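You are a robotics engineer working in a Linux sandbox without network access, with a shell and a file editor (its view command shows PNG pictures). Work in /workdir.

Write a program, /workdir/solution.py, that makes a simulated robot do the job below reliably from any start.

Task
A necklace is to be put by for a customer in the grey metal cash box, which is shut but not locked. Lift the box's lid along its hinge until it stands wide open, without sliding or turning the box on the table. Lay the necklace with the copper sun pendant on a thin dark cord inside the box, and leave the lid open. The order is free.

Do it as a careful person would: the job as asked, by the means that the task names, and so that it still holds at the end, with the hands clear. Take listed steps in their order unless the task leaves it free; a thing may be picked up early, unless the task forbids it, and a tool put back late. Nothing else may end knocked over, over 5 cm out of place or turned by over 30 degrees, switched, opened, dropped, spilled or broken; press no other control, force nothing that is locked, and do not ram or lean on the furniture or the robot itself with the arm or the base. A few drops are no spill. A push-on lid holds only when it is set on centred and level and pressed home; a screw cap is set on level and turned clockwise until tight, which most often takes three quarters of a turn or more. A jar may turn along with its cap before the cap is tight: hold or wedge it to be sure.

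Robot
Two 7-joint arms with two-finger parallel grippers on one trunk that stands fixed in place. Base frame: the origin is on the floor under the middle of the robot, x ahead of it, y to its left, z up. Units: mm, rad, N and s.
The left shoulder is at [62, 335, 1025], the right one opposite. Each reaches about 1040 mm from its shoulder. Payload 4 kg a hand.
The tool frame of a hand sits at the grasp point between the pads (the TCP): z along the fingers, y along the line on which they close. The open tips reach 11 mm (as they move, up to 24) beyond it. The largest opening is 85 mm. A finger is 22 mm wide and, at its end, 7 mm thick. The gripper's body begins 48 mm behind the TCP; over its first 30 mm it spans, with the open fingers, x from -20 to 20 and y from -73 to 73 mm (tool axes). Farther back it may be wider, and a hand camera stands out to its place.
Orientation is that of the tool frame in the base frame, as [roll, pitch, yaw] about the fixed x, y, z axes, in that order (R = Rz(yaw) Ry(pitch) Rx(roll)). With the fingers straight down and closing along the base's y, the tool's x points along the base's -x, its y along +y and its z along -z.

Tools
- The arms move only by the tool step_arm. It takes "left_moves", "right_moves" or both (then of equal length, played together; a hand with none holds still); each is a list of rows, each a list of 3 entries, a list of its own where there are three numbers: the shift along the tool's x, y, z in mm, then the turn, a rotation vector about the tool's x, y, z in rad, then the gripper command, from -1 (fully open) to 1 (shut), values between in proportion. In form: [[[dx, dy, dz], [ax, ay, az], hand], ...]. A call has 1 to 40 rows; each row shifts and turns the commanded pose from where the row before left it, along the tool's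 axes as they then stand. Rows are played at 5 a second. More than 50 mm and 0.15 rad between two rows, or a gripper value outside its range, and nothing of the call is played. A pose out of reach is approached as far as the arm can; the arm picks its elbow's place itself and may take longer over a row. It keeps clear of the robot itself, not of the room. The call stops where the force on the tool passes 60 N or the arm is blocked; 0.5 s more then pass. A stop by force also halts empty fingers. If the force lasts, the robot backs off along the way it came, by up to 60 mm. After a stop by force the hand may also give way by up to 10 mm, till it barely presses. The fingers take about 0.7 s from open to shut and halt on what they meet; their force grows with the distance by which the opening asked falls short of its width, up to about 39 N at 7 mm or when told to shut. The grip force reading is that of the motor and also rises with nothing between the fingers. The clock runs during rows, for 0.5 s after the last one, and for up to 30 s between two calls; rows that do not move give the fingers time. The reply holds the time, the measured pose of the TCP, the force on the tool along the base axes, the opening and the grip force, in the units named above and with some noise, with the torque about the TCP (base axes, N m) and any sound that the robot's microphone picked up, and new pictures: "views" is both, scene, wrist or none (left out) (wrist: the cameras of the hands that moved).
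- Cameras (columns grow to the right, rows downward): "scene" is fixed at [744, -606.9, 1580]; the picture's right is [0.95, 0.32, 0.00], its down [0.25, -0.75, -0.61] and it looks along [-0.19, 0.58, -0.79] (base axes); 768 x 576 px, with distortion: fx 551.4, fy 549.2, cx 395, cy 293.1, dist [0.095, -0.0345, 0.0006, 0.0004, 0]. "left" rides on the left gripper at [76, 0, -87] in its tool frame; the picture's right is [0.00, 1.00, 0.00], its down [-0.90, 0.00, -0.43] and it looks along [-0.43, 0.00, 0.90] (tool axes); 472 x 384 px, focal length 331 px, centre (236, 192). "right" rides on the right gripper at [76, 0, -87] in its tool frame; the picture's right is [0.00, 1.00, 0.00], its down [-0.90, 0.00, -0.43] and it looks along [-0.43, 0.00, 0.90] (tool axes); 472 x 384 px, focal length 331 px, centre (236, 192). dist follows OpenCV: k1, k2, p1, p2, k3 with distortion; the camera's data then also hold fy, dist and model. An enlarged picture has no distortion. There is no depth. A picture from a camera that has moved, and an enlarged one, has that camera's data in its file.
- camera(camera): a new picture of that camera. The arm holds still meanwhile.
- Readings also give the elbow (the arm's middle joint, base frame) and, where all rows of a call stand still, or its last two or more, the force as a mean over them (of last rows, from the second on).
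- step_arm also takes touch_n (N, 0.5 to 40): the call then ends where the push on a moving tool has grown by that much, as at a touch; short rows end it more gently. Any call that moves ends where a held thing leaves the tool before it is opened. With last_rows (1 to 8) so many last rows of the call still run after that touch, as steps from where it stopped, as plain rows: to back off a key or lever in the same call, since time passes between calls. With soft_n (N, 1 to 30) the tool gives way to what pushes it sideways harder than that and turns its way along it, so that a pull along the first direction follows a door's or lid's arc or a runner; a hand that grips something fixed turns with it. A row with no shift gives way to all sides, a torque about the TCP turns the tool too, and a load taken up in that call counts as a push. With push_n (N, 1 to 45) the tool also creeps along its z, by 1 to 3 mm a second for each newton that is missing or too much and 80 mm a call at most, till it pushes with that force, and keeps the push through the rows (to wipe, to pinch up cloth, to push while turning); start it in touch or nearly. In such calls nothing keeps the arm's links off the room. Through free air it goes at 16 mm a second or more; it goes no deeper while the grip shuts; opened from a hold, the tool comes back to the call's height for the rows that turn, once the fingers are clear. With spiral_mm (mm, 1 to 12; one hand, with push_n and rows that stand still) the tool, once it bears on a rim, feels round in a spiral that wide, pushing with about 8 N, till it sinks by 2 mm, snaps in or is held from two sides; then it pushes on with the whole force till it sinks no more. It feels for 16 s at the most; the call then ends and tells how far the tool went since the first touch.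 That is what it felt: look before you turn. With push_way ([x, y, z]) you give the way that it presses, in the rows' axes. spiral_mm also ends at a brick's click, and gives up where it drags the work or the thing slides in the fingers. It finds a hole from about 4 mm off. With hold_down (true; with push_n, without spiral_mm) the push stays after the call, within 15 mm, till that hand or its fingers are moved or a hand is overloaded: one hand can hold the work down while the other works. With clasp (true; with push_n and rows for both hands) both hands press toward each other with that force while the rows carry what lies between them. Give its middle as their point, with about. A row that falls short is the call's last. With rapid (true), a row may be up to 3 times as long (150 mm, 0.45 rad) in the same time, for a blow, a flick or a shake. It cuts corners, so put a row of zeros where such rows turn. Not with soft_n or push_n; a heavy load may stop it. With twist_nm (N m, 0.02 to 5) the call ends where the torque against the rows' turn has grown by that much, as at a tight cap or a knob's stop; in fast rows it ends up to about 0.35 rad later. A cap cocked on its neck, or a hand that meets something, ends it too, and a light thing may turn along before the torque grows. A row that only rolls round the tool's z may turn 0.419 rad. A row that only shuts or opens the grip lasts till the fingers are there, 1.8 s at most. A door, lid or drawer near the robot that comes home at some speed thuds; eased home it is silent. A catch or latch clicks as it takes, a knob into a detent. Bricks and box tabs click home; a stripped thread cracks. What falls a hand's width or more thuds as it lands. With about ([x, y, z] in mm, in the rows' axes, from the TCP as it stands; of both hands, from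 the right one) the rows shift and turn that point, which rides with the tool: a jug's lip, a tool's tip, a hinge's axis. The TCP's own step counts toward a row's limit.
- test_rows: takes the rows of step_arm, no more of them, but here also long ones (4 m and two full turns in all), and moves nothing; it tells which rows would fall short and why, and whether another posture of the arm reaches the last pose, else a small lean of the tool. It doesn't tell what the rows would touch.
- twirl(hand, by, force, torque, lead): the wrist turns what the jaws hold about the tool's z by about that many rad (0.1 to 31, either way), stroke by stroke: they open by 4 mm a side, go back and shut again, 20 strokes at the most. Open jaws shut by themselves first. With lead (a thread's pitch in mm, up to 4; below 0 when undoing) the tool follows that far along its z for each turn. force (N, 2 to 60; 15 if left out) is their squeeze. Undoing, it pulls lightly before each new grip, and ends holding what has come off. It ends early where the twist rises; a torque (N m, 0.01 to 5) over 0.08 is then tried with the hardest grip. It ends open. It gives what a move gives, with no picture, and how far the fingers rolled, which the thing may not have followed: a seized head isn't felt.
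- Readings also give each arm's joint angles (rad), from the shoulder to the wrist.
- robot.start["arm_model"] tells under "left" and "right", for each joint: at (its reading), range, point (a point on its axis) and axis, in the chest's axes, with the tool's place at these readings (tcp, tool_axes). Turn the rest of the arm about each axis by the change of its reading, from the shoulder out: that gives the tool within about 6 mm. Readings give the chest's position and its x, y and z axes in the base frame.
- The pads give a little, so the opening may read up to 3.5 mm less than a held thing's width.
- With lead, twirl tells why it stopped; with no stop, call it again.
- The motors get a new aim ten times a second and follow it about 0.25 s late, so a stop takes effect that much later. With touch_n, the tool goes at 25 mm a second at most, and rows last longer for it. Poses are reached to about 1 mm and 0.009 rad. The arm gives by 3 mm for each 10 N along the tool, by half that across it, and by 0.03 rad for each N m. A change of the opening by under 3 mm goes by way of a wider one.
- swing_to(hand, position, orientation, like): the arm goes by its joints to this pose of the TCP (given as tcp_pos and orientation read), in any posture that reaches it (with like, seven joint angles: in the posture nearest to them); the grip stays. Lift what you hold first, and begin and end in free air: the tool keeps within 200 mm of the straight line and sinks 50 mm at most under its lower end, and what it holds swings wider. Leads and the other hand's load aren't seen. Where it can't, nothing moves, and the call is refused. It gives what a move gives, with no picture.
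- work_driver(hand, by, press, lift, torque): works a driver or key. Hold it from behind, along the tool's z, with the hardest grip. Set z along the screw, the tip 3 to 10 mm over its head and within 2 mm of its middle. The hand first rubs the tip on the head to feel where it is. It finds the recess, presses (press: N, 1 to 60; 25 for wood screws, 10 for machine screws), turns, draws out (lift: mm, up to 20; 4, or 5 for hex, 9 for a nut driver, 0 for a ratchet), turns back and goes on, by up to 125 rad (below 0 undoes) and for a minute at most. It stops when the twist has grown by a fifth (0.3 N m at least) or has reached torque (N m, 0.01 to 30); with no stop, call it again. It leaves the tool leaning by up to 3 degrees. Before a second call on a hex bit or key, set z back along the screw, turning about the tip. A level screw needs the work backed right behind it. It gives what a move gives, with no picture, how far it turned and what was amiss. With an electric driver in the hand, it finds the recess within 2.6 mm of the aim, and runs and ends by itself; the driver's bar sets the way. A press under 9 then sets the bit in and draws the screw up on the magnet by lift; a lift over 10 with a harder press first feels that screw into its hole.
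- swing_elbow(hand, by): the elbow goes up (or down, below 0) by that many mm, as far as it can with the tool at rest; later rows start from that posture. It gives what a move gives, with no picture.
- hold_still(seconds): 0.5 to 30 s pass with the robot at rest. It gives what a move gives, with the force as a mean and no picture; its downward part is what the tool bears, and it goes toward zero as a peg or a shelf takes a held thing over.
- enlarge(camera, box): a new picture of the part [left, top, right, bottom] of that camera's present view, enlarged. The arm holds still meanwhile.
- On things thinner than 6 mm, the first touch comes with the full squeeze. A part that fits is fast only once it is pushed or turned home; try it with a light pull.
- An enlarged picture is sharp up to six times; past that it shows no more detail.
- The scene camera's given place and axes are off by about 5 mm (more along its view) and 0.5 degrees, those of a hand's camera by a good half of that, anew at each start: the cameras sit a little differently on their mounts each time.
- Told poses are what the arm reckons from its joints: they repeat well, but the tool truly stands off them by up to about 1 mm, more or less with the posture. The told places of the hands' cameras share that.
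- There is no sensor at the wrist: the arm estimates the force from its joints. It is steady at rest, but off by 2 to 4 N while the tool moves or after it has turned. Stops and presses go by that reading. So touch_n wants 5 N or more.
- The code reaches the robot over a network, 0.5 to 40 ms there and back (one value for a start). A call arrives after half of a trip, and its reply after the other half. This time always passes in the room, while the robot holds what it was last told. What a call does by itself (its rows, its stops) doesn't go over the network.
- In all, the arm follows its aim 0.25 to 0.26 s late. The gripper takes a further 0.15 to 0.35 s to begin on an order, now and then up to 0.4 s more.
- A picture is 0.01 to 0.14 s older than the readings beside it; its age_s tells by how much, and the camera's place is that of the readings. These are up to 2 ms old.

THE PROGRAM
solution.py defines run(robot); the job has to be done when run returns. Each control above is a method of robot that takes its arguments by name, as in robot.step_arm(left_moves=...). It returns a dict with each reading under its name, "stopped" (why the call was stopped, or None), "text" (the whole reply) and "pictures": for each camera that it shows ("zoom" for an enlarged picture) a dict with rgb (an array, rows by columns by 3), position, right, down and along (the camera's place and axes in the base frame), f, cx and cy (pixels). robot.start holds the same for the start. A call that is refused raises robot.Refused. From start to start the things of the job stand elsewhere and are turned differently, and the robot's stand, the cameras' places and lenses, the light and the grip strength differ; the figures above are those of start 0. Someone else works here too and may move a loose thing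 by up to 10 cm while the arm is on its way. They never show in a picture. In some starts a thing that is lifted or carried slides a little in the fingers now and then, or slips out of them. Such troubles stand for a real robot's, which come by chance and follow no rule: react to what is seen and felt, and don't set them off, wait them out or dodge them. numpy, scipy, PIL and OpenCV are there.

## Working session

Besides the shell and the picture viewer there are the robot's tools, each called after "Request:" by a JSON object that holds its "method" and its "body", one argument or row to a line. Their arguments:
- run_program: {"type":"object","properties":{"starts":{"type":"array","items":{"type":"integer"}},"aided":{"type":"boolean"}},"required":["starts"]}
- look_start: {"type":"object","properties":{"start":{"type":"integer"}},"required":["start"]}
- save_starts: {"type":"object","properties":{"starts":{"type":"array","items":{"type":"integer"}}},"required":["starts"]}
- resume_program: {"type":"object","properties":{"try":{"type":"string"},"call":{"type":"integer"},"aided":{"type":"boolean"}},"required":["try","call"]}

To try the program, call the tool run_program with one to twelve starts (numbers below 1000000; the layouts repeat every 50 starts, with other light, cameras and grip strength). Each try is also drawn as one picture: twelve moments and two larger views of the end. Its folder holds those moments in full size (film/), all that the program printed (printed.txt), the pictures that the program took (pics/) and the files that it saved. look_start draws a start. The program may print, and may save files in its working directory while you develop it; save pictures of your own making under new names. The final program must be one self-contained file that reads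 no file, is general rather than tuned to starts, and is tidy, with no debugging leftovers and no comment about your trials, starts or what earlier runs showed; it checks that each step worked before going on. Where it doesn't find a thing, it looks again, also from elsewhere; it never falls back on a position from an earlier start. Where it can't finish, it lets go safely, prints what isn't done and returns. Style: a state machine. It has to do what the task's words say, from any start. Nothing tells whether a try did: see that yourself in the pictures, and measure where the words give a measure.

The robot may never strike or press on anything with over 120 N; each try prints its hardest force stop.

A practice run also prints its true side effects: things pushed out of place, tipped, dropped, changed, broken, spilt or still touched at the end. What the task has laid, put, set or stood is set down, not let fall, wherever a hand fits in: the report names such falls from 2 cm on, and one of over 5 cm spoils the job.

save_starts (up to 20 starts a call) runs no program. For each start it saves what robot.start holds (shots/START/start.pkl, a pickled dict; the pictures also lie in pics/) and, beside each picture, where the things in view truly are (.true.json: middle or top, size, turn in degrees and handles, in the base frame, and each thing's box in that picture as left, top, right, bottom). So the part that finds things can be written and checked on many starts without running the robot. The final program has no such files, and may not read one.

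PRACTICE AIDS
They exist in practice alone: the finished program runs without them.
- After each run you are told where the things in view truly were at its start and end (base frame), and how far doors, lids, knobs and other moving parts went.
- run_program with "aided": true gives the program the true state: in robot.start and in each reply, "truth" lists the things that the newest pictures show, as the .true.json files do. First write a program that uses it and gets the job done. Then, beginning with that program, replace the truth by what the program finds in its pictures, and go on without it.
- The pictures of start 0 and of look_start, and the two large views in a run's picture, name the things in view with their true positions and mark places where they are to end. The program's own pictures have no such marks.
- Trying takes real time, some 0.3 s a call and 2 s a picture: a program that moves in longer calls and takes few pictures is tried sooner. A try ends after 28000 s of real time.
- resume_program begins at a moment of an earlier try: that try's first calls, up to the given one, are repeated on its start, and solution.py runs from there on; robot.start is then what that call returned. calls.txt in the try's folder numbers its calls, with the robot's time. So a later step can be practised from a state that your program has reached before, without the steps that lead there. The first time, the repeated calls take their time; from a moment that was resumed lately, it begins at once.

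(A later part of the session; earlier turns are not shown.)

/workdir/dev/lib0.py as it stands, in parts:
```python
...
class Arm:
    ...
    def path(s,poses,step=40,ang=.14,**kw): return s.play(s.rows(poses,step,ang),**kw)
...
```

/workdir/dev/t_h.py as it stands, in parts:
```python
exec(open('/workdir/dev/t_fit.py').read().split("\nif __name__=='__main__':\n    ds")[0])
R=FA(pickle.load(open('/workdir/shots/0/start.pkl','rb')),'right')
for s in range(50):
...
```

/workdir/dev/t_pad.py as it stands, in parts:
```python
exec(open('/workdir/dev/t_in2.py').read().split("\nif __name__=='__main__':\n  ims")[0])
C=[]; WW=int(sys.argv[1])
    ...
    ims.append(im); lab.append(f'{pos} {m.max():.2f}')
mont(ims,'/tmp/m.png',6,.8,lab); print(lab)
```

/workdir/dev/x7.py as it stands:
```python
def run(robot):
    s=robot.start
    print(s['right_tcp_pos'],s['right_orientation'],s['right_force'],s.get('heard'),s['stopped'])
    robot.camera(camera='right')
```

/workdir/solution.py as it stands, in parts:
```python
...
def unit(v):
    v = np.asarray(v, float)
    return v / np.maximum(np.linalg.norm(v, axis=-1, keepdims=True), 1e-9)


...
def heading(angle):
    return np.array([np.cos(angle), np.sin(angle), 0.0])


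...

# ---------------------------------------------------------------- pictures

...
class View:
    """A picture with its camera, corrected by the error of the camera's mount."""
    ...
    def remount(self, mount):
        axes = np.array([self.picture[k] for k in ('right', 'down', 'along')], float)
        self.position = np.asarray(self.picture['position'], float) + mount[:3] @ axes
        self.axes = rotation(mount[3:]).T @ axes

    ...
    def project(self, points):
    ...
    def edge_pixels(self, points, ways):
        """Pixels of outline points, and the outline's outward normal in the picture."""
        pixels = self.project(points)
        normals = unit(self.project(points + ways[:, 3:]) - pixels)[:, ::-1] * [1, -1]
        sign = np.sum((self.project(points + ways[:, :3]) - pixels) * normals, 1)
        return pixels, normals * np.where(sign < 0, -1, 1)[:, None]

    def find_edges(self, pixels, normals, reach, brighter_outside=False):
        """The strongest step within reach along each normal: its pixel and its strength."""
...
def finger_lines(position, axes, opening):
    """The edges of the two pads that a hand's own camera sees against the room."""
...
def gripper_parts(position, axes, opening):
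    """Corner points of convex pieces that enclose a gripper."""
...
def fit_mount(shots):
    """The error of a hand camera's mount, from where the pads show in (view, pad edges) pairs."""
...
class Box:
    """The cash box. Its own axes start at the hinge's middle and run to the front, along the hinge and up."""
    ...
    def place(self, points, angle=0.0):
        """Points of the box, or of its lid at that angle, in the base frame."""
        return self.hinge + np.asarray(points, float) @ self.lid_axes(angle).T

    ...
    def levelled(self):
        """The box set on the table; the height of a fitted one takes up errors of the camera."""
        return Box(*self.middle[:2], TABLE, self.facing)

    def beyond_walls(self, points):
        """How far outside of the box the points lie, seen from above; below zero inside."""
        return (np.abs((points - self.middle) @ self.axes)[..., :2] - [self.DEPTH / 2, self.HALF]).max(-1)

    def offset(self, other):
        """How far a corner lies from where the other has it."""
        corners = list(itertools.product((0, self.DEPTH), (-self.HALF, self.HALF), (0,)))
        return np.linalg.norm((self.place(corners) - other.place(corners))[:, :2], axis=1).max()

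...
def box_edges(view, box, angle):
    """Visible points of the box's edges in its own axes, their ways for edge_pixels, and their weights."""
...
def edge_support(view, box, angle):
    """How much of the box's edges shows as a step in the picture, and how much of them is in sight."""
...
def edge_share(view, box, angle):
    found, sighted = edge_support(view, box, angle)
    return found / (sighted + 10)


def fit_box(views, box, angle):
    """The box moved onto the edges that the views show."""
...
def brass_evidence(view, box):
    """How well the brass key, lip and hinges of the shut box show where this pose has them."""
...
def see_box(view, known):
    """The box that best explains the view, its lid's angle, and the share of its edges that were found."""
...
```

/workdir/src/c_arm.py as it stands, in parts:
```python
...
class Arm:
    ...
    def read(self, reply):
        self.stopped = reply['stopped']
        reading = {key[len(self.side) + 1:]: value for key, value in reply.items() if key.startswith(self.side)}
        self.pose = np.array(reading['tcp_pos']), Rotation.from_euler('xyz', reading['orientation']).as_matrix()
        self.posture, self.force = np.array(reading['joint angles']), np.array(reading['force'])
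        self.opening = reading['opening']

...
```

```bash
cd /workdir; cat > dev/t_alarm.py <<'E'
import sys,json,glob,os
sys.path.insert(0,'/workdir')
import numpy as np
from PIL import Image
import solution as S
from solution import *
np.set_printoptions(suppress=True,precision=2,linewidth=170)
CAM=np.array([[0,1,0],[-0.9,0,-0.43],[-0.43,0,0.9]]); CAM=unit(CAM)
import pickle
st=pickle.load(open('shots/0/start.pkl','rb'))
p=st['pictures']['right']; R=Rotation.from_euler('xyz',st['right_orientation']).as_matrix()
CAM=np.array([p[k] for k in('right','down','along')])@R; EYE=(np.array(p['position'])-st['right_tcp_pos'])@R
def load(f):
    d=json.load(open(f[:-4]+'.json')); d['rgb']=np.array(Image.open(f).convert('RGB'))
    A=np.array([d[k] for k in('right','down','along')]); R=A.T@CAM
    return d,(np.array(d['position'])-R@EYE,R)
for run in sorted(sum([glob.glob('runs/'+g) for g in sys.argv[1].split(',')],[])):
    fs=sorted(glob.glob(run+'/pics/*_right.png'))[1:]
    L=[load(f) for f in fs[:7]]
    k=next(i for i,(d,pose) in enumerate(L) if pose[0][2]<950)
    shots=[(View(d),finger_lines(*pose,85.1)) for d,pose in L[:min(k,4)]]
    mount=fit_mount(shots)
    d,pose=L[k-1]; top=View(d,mount,[gripper_parts(*pose,85)])
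    box,lid,share=see_box(top,None); t=box.table; box=box.levelled()
    d,pose=L[k]
    handle=box.beyond_walls(pose[0])<0
    view=View(d,mount,[gripper_parts(*pose,26 if handle else 60)])
    b=fit_box([view,top],box,0)
    print(os.path.basename(run),'handle' if handle else 'lip',box.values,round(t,1),'share %.2f'%share,'| near share %.2f'%edge_share(view,b,0),edge_support(view,b,0),'before %.2f'%edge_share(view,box,0),'off %.1f'%b.offset(box),'z %.1f'%b.table,'brass %.2f'%brass_evidence(view,b))
    if len(sys.argv)>2:
        im=np.ascontiguousarray(view.rgb.astype(np.uint8)); im=cv2.resize(im,None,fx=2,fy=2)
        for bb,c in((box,(0,255,0)),(b,(255,0,0))):
            l,w,_=box_edges(view,bb,0)
            for q in view.project(bb.place(l)): cv2.circle(im,tuple((2*q+.5).round().astype(int).tolist()),2,c,-1)
        Image.fromarray(im).save('/tmp/m.png')
E
python3 dev/t_alarm.py '099_*'; python3 dev/t_alarm.py '099_start710033' 1
```

```text
099_start710000 handle [ 666.64 -243.95  750.      6.25] 750.6 share 0.90 | near share 0.88 [88.41 90.  ] before 0.77 off 0.3 z 750.8 brass 0.31
099_start710001 lip [ 633.05 -314.31  750.      3.42] 750.3 share 0.89 | near share 0.70 [105.72 142.  ] before 0.48 off 0.6 z 750.8 brass 0.48
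099_start710011 handle [ 605.9  -418.19  750.      6.08] 750.5 share 0.93 | near share 0.90 [86. 86.] before 0.33 off 1.0 z 751.3 brass 0.23
099_start710019 lip [ 625.09 -355.72  750.      3.08] 751.4 share 0.91 | near share 0.52 [ 69.  121.8] before 0.11 off 0.1 z 752.0 brass 0.24
099_start710023 handle [ 771.82 -341.87  750.      0.31] 748.8 share 0.92 | near share 0.82 [78. 85.] before 0.64 off 0.6 z 749.1 brass 0.16
099_start710027 lip [ 605.45 -334.05  750.      3.2 ] 750.3 share 0.93 | near share 0.70 [ 84.5 111.4] before 0.76 off 0.1 z 750.7 brass 1.05
099_start710033 handle [ 719.49 -267.77  750.      6.23] 750.2 share 0.92 | near share 0.86 [101.9 109. ] before 0.38 off 0.9 z 751.5 brass 0.00
099_start710035 lip [ 741.61 -416.08  750.      3.88] 750.5 share 0.93 | near share 0.65 [ 90.98 130.6 ] before 0.45 off 0.4 z 751.2 brass 0.42
099_start710037 handle [ 688.32 -389.04  750.      5.85] 750.6 share 0.94 | near share 0.88 [73. 73.] before 0.82 off 0.4 z 750.7 brass 0.70
099_start710042 lip [ 679.19 -390.57  750.      3.36] 751.3 share 0.94 | near share 0.84 [116.78 129.  ] before 0.17 off 0.2 z 751.8 brass 1.12
099_start710048 handle [ 673.63 -254.71  750.      0.07] 751.6 share 0.93 | near share 0.90 [108.5 111. ] before 0.13 off 0.3 z 752.4 brass 0.00
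099_start710049 handle [ 682.34 -278.23  750.      0.3 ] 750.6 share 0.93 | near share 0.78 [76.13 88.  ] before 0.84 off 0.3 z 750.4 brass 0.70
099_start710033 handle [ 719.49 -267.77  750.      6.23] 750.2 share 0.92 | near share 0.86 [101.9 109. ] before 0.38 off 0.9 z 751.5 brass 0.00
```

View /tmp/m.png

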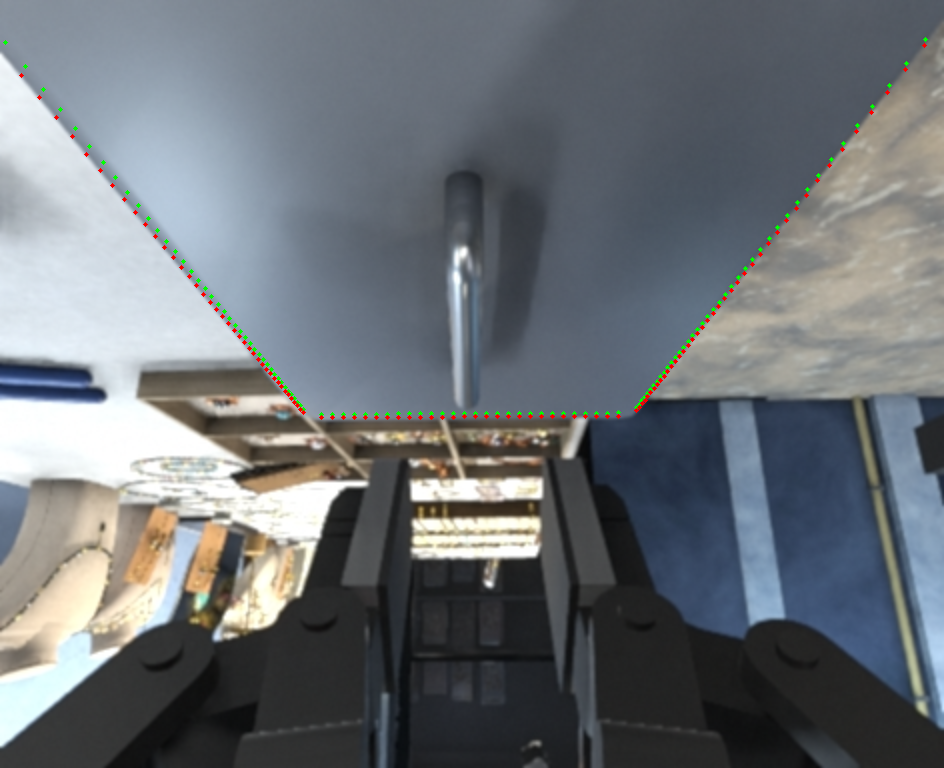

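Request:
{"method": "save_starts", "body": {
  "starts": [710033]
}}

```text
shots/710033: start.pkl, pics/000_scene.true.json, pics/000_right.true.json, pics/000_left.true.json
```

```bash
cd /workdir; sed -i "s#shots/0/start.pkl#shots/710033/start.pkl#" dev/t_alarm.py; python3 dev/t_alarm.py '099_start710033' 1; grep -l "box is not where" runs/0[6-9]*/printed.txt
```

```text
099_start710033 handle [ 719.07 -267.85  750.      6.23] 750.2 share 0.92 | near share 0.41 [ 49.37 110.  ] before 0.46 off 0.2 z 750.7 brass 0.00
runs/064_start280012/printed.txt
runs/067_start280012/printed.txt
runs/075_start49/printed.txt
runs/081_start690023/printed.txt
runs/099_start710033/printed.txt
```

View /tmp/m.png

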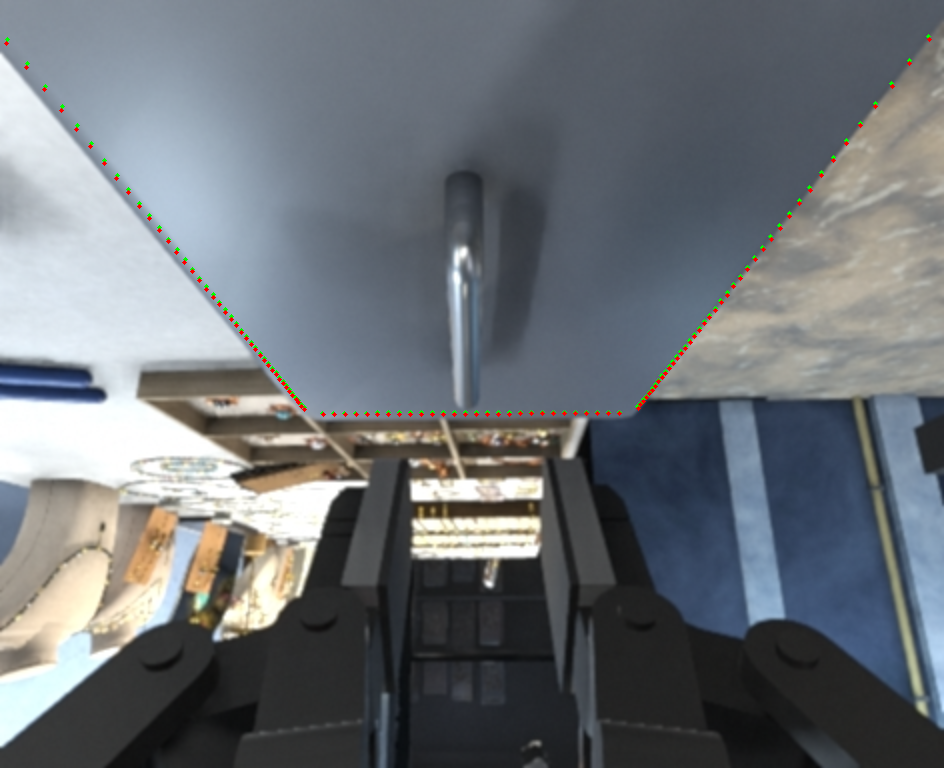

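Request:
{"method": "save_starts", "body": {
  "starts": [710037,710048,710019,710035,710042,710023,710049,710000,710011,710001,710027,690023,280012]
}}

```text
shots/710037: start.pkl, pics/000_scene.true.json, pics/000_right.true.json, pics/000_left.true.json
shots/710048: start.pkl, pics/000_scene.true.json, pics/000_right.true.json, pics/000_left.true.json
shots/710019: start.pkl, pics/000_scene.true.json, pics/000_right.true.json, pics/000_left.true.json
shots/710035: start.pkl, pics/000_scene.true.json, pics/000_right.true.json, pics/000_left.true.json
shots/710042: start.pkl, pics/000_scene.true.json, pics/000_right.true.json, pics/000_left.true.json
shots/710023: start.pkl, pics/000_scene.true.json, pics/000_right.true.json, pics/000_left.true.json
shots/710049: start.pkl, pics/000_scene.true.json, pics/000_right.true.json, pics/000_left.true.json
shots/710000: start.pkl, pics/000_scene.true.json, pics/000_right.true.json, pics/000_left.true.json
shots/710011: start.pkl, pics/000_scene.true.json, pics/000_right.true.json, pics/000_left.true.json
shots/710001: start.pkl, pics/000_scene.true.json, pics/000_right.true.json, pics/000_left.true.json
shots/710027: start.pkl, pics/000_scene.true.json, pics/000_right.true.json, pics/000_left.true.json
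shots/690023: start.pkl, pics/000_scene.true.json, pics/000_right.true.json, pics/000_left.true.json
shots/280012: start.pkl, pics/000_scene.true.json, pics/000_right.true.json, pics/000_left.true.json
```

```bash
cd /workdir; cat > dev/t_alarm2.py <<'E'
import sys,json,glob,os,pickle
sys.path.insert(0,'/workdir')
import numpy as np
from PIL import Image
from solution import *
from multiprocessing import Pool
np.set_printoptions(suppress=True,precision=2,linewidth=170)
def share_r(view,box,reach):
    local, ways, weights = box_edges(view, box, 0)
    if not len(local): return 0
    s = view.find_edges(*view.edge_pixels(box.place(local), ways), reach)[1]
    return weights @ np.clip(s / 0.1 - 0.3, 0, 1)/(weights.sum()+10)
def one(run):
    st=pickle.load(open('shots/%s/start.pkl'%run.split('start')[1],'rb'))
    p=st['pictures']['right']; R=Rotation.from_euler('xyz',st['right_orientation']).as_matrix()
    CAM=np.array([p[k] for k in('right','down','along')])@R; EYE=(np.array(p['position'])-st['right_tcp_pos'])@R
    def load(f):
        d=json.load(open(f[:-4]+'.json')); d['rgb']=np.array(Image.open(f).convert('RGB'))
        A=np.array([d[k] for k in('right','down','along')]); R=A.T@CAM
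        return d,(np.array(d['position'])-R@EYE,R)
    fs=sorted(glob.glob(run+'/pics/*_right.png'))[1:]
    L=[load(f) for f in fs[:7]]
    k=next(i for i,(d,pose) in enumerate(L) if pose[0][2]<950)
    mount=fit_mount([(View(d),finger_lines(*pose,85.1)) for d,pose in L[:min(k,4)]])
    d,pose=L[k-1]; top=View(d,mount,[gripper_parts(*pose,85)]); top.free
    box=see_box(top,None)[0].levelled()
    d,pose=L[k]; handle=box.beyond_walls(pose[0])<0
    view=View(d,mount,[gripper_parts(*pose,26 if handle else 60)])
    b=fit_box([view,top],box,0)
    out=f"{os.path.basename(run)} {'handle' if handle else 'lip   '} {np.array([share_r(view,b,r) for r in (2,3,4)])}"
    rng=np.random.default_rng(1); p0=top.position.copy(); missed={2:[],3:[],4:[]}
    for _ in range(60):
        s=rng.uniform(8,100)*heading(rng.uniform(0,6.28)); top.position=p0+s
        old=Box(*(box.values+np.append(s,0))); b=fit_box([view,top],old,0)
        for r in missed:
            sh=share_r(view,b,r)
            if b.offset(old)<=6 and (sh>.4 if handle else sh>.3 and brass_evidence(view,b)>.1): missed[r].append(tuple((s@box.axes)[:2].round().astype(int).tolist()))
    return out+f' missed of 60: {[len(v) for v in missed.values()]} {missed[2][:4]}'
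runs=sorted(glob.glob('runs/099_*'))+['runs/067_start280012','runs/075_start49','runs/081_start690023']
with Pool(4) as P:
    for o in P.map(one,runs): print(o)
E
OMP_NUM_THREADS=1 python3 dev/t_alarm2.py
```

```text
099_start710000 handle [0.88 0.88 0.88] missed of 60: [5, 7, 9] [(-3, 27), (0, 69), (-6, -43), (1, 100)]
099_start710001 lip    [0.71 0.68 0.7 ] missed of 60: [3, 4, 4] [(-3, 21), (-1, 26), (6, 31)]
099_start710011 handle [0.9 0.9 0.9] missed of 60: [0, 2, 4] []
099_start710019 lip    [0.52 0.56 0.57] missed of 60: [0, 0, 0] []
099_start710023 handle [0.88 0.88 0.89] missed of 60: [2, 3, 4] [(-3, -38), (-5, 42)]
099_start710027 lip    [0.8  0.76 0.65] missed of 60: [2, 3, 3] [(-22, 6), (-23, -11)]
099_start710033 handle [0.41 0.5  0.77] missed of 60: [1, 3, 7] [(-67, 15)]
099_start710035 lip    [0.59 0.64 0.76] missed of 60: [0, 1, 2] []
099_start710037 handle [0.88 0.88 0.88] missed of 60: [1, 1, 2] [(1, 72)]
099_start710042 lip    [0.83 0.84 0.83] missed of 60: [1, 1, 1] [(-3, 25)]
099_start710048 handle [0.9  0.84 0.82] missed of 60: [6, 12, 18] [(0, 27), (0, 63), (-3, -55), (-77, 47)]
099_start710049 handle [0.78 0.84 0.86] missed of 60: [1, 2, 3] [(1, -26)]
067_start280012 handle [0.23 0.48 0.66] missed of 60: [5, 6, 13] [(3, 21), (0, 23), (4, -11), (3, 82)]
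075_start49 handle [0.52 0.34 0.78] missed of 60: [2, 2, 3] [(3, -21), (1, -26)]
081_start690023 handle [0.3  0.34 0.34] missed of 60: [1, 1, 1] [(3, -21)]
```

```bash
cd /workdir; python3 - <<'E'
s=open('dev/t_alarm2.py').read()
s=s.replace("""    return weights @ np.clip(s / 0.1 - 0.3, 0, 1)/(weights.sum()+10)""",
"""    f=np.clip(s / 0.1 - 0.3, 0, 1)
    if reach==2: return weights @ f/(weights.sum()+10)
    runs=weights[:,None]*np.abs(ways[:,3:]@box.axes[:,:2])
    return ((f@runs+2)/(runs.sum(0)+4)).min()""")
s=s.replace("(2,3,4)","(2,3,4,5)").replace("missed={2:[],3:[],4:[]}","missed={2:[],3:[],4:[],5:[]}").replace("missed[2][:4]","missed[4][:5]")
open('dev/t_alarm3.py','w').write(s)
E
OMP_NUM_THREADS=1 python3 dev/t_alarm3.py
```

```text
099_start710000 handle [0.88 0.86 0.86 0.86] missed of 60: [5, 0, 2, 4] [(-85, -7), (80, -17)]
099_start710001 lip    [0.71 0.64 0.65 0.73] missed of 60: [3, 1, 1, 1] [(12, -1)]
099_start710011 handle [0.9  0.94 0.94 0.94] missed of 60: [0, 0, 0, 0] []
099_start710019 lip    [0.52 0.07 0.07 0.84] missed of 60: [0, 0, 0, 0] []
099_start710023 handle [0.88 0.94 0.94 0.94] missed of 60: [2, 0, 0, 0] []
099_start710027 lip    [0.8  0.76 0.59 0.81] missed of 60: [2, 2, 3, 3] [(-20, 8), (-22, 6), (-23, -11)]
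099_start710033 handle [0.41 0.51 0.78 0.9 ] missed of 60: [1, 2, 4, 6] [(-74, -22), (76, 37), (-1, 100), (-67, 15)]
099_start710035 lip    [0.59 0.21 0.66 0.57] missed of 60: [0, 0, 0, 1] []
099_start710037 handle [0.88 0.86 0.86 0.86] missed of 60: [1, 1, 0, 2] []
099_start710042 lip    [0.83 0.91 0.9  0.83] missed of 60: [1, 1, 1, 2] [(-3, 25)]
099_start710048 handle [0.9  0.72 0.59 0.88] missed of 60: [6, 7, 10, 14] [(-76, -13), (0, 27), (0, 63), (-85, 1), (-86, 21)]
099_start710049 handle [0.78 0.81 0.81 0.81] missed of 60: [1, 0, 1, 3] [(-76, -44)]
067_start280012 handle [0.23 0.43 0.71 0.76] missed of 60: [5, 2, 5, 12] [(4, -11), (-78, -32), (3, 82), (-79, 4), (-47, 70)]
075_start49 handle [0.52 0.17 0.84 0.85] missed of 60: [2, 0, 0, 1] []
081_start690023 handle [0.3  0.09 0.09 0.49] missed of 60: [1, 0, 0, 1] []
```

```bash
cd /workdir; cat src/f_necklace.py; cmp solution.py /tmp/solution_099.py && echo same; grep -n -i -E "open\(|truth|debug|imwrite|pickle|trial|earlier run|start [0-9]" solution.py
```

```text
# ---------------------------------------------------------------- the necklace

BEADS_LENGTH = 55.0        # from the sun's middle to where the bare cord begins
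CORD_STEP = 5.0
CORD_MARKS = np.arange(BEADS_LENGTH, 236.0, CORD_STEP)
STRAND_GAPS = np.interp(CORD_MARKS, (62, 103, 143, 183), (10.0, 6.5, 3.0, 1.0))
CRADLE = np.array([0.0, 0.0, -15.0])        # where a cord rests behind the shut pads, in the tool's axes


@dataclass
class Necklace:
    """The sun pendant's place and likeness, points midway between the cord's strands, and how clearly they showed."""
    sun: np.ndarray
    likeness: float
    cord: np.ndarray
    clarity: np.ndarray

    @property
    def score(self):
        """High where a copper disc leads into two strands that draw together."""
        return self.likeness + 2 * self.clarity[CORD_MARKS <= 140].mean()

    def at(self, length):
        """The cord's point that far from the sun, and its level direction there, toward the clasp."""
        near = np.abs(CORD_MARKS - length) <= 3 * CORD_STEP
        slope, point = np.polyfit(CORD_MARKS[near] - length, self.cord[near], 1)
        return point, unit(slope * [1, 1, 0])


def copper_spots(tint, free, pixel):
    """How much each place of a picture, with pixels of that size, looks like the middle of the pendant."""
    def blurred(image, width):
        return cv2.GaussianBlur(image.astype(np.float32), (0, 0), width / pixel)

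    red, green, blue = np.moveaxis(blurred(tint, 1.0), 2, 0)
    copper = free * np.clip((red - green - 0.1) / 0.25, 0, 1) * np.clip((green - blue) / 0.15, 0, 1)
    return blurred(copper, 5.5) - 0.6 * blurred(copper, 14)


class Plan:
    """A view laid out flat round a point. Cords are sought where it is free, at the given contrast."""

    CELL = 0.6

    def __init__(self, view, middle, reach, contrast=0.2):
        self.contrast = contrast
        offsets = np.arange(-reach, reach, self.CELL)
        self.corner = middle - [reach, reach, 0]
        grid = middle + np.dstack([*np.meshgrid(offsets, offsets), np.zeros((len(offsets),) * 2)])
        pixels = view.project(grid)
        self.free = cv2.erode(sample(view.free, pixels) * (view.depth(grid) > 30), np.ones((9, 9), np.uint8))
        self.grid, self.tint = grid, sample(view.tint, pixels)

    def at(self, image, points):
        """The image's values at the points, given by x and y."""
        return sample(image, (points[..., :2] - self.corner[:2]) / self.CELL)

    def blurred(self, image, width):
        return cv2.GaussianBlur(image.astype(np.float32), (0, 0), width / self.CELL)

    @cached_property
    def ridges(self):
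        """Thin dark lines without a warm tint: their strength, and that by the cosine and sine of twice their angle."""
        dy, dx = np.gradient(self.blurred(self.tint.mean(2), 0.7), self.CELL)
        (yy, xy), xx = np.gradient(dy, self.CELL), np.gradient(dx, self.CELL, axis=1)
        warmth = self.blurred(self.tint[..., 0] - self.tint[..., 2], 1.0)
        weight = self.free * np.clip((0.35 - warmth) / 0.25, 0, 1)
        return (np.dstack([(xx + yy) / 2, (yy - xx) / 2, -xy]) * weight[..., None]).astype(np.float32)

    @cached_property
    def bare(self):
        """1 where nothing but the table shows."""
        return (np.abs(self.tint).max(2) < 0.4) * self.free

    def line_strength(self, points, angles):
        """From 0 to 1, how clearly a thin dark line runs through each point at its angle."""
        mean, cosine, sine = np.moveaxis(self.at(self.ridges, points), -1, 0)
        turned = cosine * np.cos(2 * angles) + sine * np.sin(2 * angles)
        return np.tanh(np.maximum(mean + turned - np.abs(mean - turned), 0) / self.contrast)

    def cord_strength(self, points, angles, gap):
        """From 0 to 1, how clearly two strands, up to the gap apart, run past each point at its angle."""
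        ahead = np.stack([np.cos(angles), np.sin(angles)], -1)
        aside = np.outer([1.0, 0.8, 0.5, 0.0], [-gap / 2, gap / 2])[..., None, None] * (ahead[:, ::-1] * [-1, 1])
        points = points[:, :2] + aside + np.array([-1.7, 0, 1.7])[:, None, None, None, None] * ahead
        strands = self.line_strength(points, angles).mean(0)
        return ((strands.min(1) + strands.mean(1)) / 2 * np.array([1, 0.97, 0.85, 1 - gap / 30])[:, None]).max(0)

    def suns(self, count):
        """Places of copper discs of the pendant's size with their likeness, the clearest first."""
        score, found = copper_spots(self.tint, self.free, self.CELL), []
        while len(found) < count and score.max() > 0.2:
            row, column = np.unravel_index(score.argmax(), score.shape)
            found.append((self.grid[row, column], float(score[row, column])))
            cv2.circle(score, (int(column), int(row)), int(16 / self.CELL), 0.0, -1)
        return found

    def trace(self, sun, likeness, beam=150):
        """The likeliest run of a two-stranded cord that starts from the sun."""
        bearings, bends = (a.ravel() for a in np.meshgrid(np.arange(0, 360, 0.75) * DEG, np.arange(-30, 31, 10) * DEG))
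        angles, scores = bearings + bends, -np.abs(bends)
        paths = (sun[:2] + BEADS_LENGTH * np.column_stack([np.cos(bearings), np.sin(bearings)]))[:, None]
        clarity = np.zeros((len(paths), 0))
        turns = np.array([-24, -13, -6, -2.5, 0, 2.5, 6, 13, 24]) * DEG
        for gap in STRAND_GAPS:
            seen = self.cord_strength(paths[:, -1], angles, gap)
            scores, clarity = scores + seen, np.column_stack([clarity, seen])
            order = np.argsort(-scores)
            cells = np.column_stack([paths[order, -1] / 0.7, angles[order] / (5 * DEG)]).round() @ [1e7, 1e3, 1]
            keep = order[np.sort(np.unique(cells, return_index=True)[1])[:beam * max(1, 6 - clarity.shape[1])]]
            best = Necklace(sun, likeness, np.insert(paths[keep[0]], 2, sun[2], 1), clarity[keep[0]])
            parents, turn = np.repeat(keep, len(turns)), np.tile(turns, len(keep))
            angles, scores, clarity = angles[parents] + turn, scores[parents] - 4 * turn ** 2, clarity[parents]
            ends = paths[parents, -1] + CORD_STEP * np.column_stack([np.cos(angles), np.sin(angles)])
            paths = np.concatenate([paths[parents], ends[:, None]], 1)
        return best


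def necklace_guesses(view, middle, reach):
    """What may be the necklace on the table within reach of the point, the likeliest first."""
    plan = Plan(view, np.append(middle[:2], TABLE + 1.5), reach)
    return sorted((plan.trace(*sun) for sun in plan.suns(24)), key=lambda necklace: -necklace.score)


def necklace_in_box(views, box):
    """The necklace that two views into the box show, or None; and whether both its ends are on the floor."""
    floor, sights = box.middle + (Box.FLOOR + 1.5) * UP, {}
    for view in views:
        view.position += (box.middle - fit_box([view], box, Box.WIDE_OPEN).middle) * [1, 1, 0]
        plan = Plan(view, floor, 230, contrast=0.05)
        sights[view] = plan, [sun for sun in plan.suns(24) if box.beyond_walls(sun[0]) < 70]
        rim = view.at_height(plan.grid, box.hinge[2])
        off_the_edges = (np.abs(box.beyond_walls(plan.grid) + 3) > 5) & (np.abs(box.beyond_walls(rim)) > 6)
        plan.free *= off_the_edges & (box.local(rim)[..., 0] > 0)
    guesses = [(sights[view][0].trace(*sun), view, other)
               for view, other in (views, views[::-1]) for sun in sights[view][1]]
    guesses = [guess for guess in guesses if np.sum(guess[0].clarity[box.beyond_walls(guess[0].cord) < 0] > 0.6) >= 14]
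    if not guesses:
        return None, False
    found, view, other = max(guesses, key=lambda guess: guess[0].likeness + 2 * guess[0].clarity.mean())
    (plan, suns), tail = sights[other], CORD_MARKS >= 200
    runs = np.gradient(found.cord[tail], axis=0)
    matches = [plan.cord_strength(other.at_height(view.at_height(found.cord[tail], floor[2] + rise), floor[2]),
                                  np.arctan2(runs[:, 1], runs[:, 0]), STRAND_GAPS[-1]) for rise in range(-10, 19, 2)]
    tail_down = np.minimum(matches, found.clarity[tail]).mean(1).max() > 0.33
    return found, tail_down and any(np.linalg.norm(sun - found.sun) < 10 for sun, _ in suns)


def cord_in_hand(view, pose):
    """Whether a hand's own camera sees a dark cord run out from behind its shut pads."""
    column, row = view.project(pose[0] + pose[1] @ (CRADLE + 11 * AHEAD))
    slope, bend, rise = np.meshgrid(np.arange(-0.4, 0.4, 0.01), np.arange(-6, 7) * 1e-4, np.arange(130, row - 2, 4))
    pixels = np.stack([column + (slope + bend * (rise - 200)) * rise, row - rise], -1)
    shade = cv2.GaussianBlur(view.log.mean(2), (0, 0), 2.0)
    left, middle, right = (sample(shade, pixels + [aside, 0]) for aside in (-13, 0, 13))
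    return np.clip((np.minimum(left, right) - middle) / 0.4, 0, 1).mean(-1).max() > 0.65


def cord_on_pad(view, pose, opening):
    """Whether a cord has stayed on the rear end of an opened pad: it then crosses that pad's plain side."""
    side, across, along = np.meshgrid((-1, 1), np.arange(0.5, 8.1, 0.25), np.arange(-34, -22, 0.5), indexing='ij')
    faces = np.stack([np.full(side.shape, 11), side * (opening / 2 + across), finger_reach(opening) + along], -1)
    shade = sample(cv2.GaussianBlur(view.log.mean(2), (3, 7), 0), view.project(pose[0] + faces @ pose[1].T))
    plainest = np.min([np.ptp(shade[:, first:first + 15], axis=1).mean(1) for first in range(17)], 0)
    return plainest.max() > 0.13


def crowding(view, point, along):
    """From -1 to 1: how much more of the table is covered to the left of the cord than to its right."""
    plan = Plan(view, point, 70)
    covered = plan.free - plan.bare
    runs, sides = np.mgrid[-40:20, 18:40][..., None]
    left, right = (plan.at(covered, point + runs * along + side * sides * np.cross(UP, along)).mean()
                   for side in (1, -1))
    return np.clip((left - right) / 0.3, -1, 1)


def hanging_sun(views, hold, tail):
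    """Where all the views show the pendant, hanging from the hold on the side away from the tail; or None."""
    offsets = np.mgrid[-180:10:2.5, -80:81:2.5, -180:40:2.5].reshape(3, -1).T
    lengths = np.linalg.norm(offsets, axis=1)
    offsets = offsets[(lengths > 55) & (lengths < 180) & (np.abs(offsets[:, 1]) < 20 - offsets[:, 0])]
    places = hold + offsets @ tool_frame(UP, tail).T
    spots = np.array([sample(copper_spots(view.tint, view.free, view.depth(places.mean(0)) / view.focal[0]),
                             view.project(places)) for view in views])
    scores = (spots.mean(0) + spots.min(0)) / 2
    return places[scores.argmax()] if scores.max() > 0.14 else None
same
1150:        if not self.lid_open():
1157:    def lid_open(self):
1223:                    if not self.lid_open():
1380:        lid = Box.WIDE_OPEN if self.lid_open() else self.lid
```

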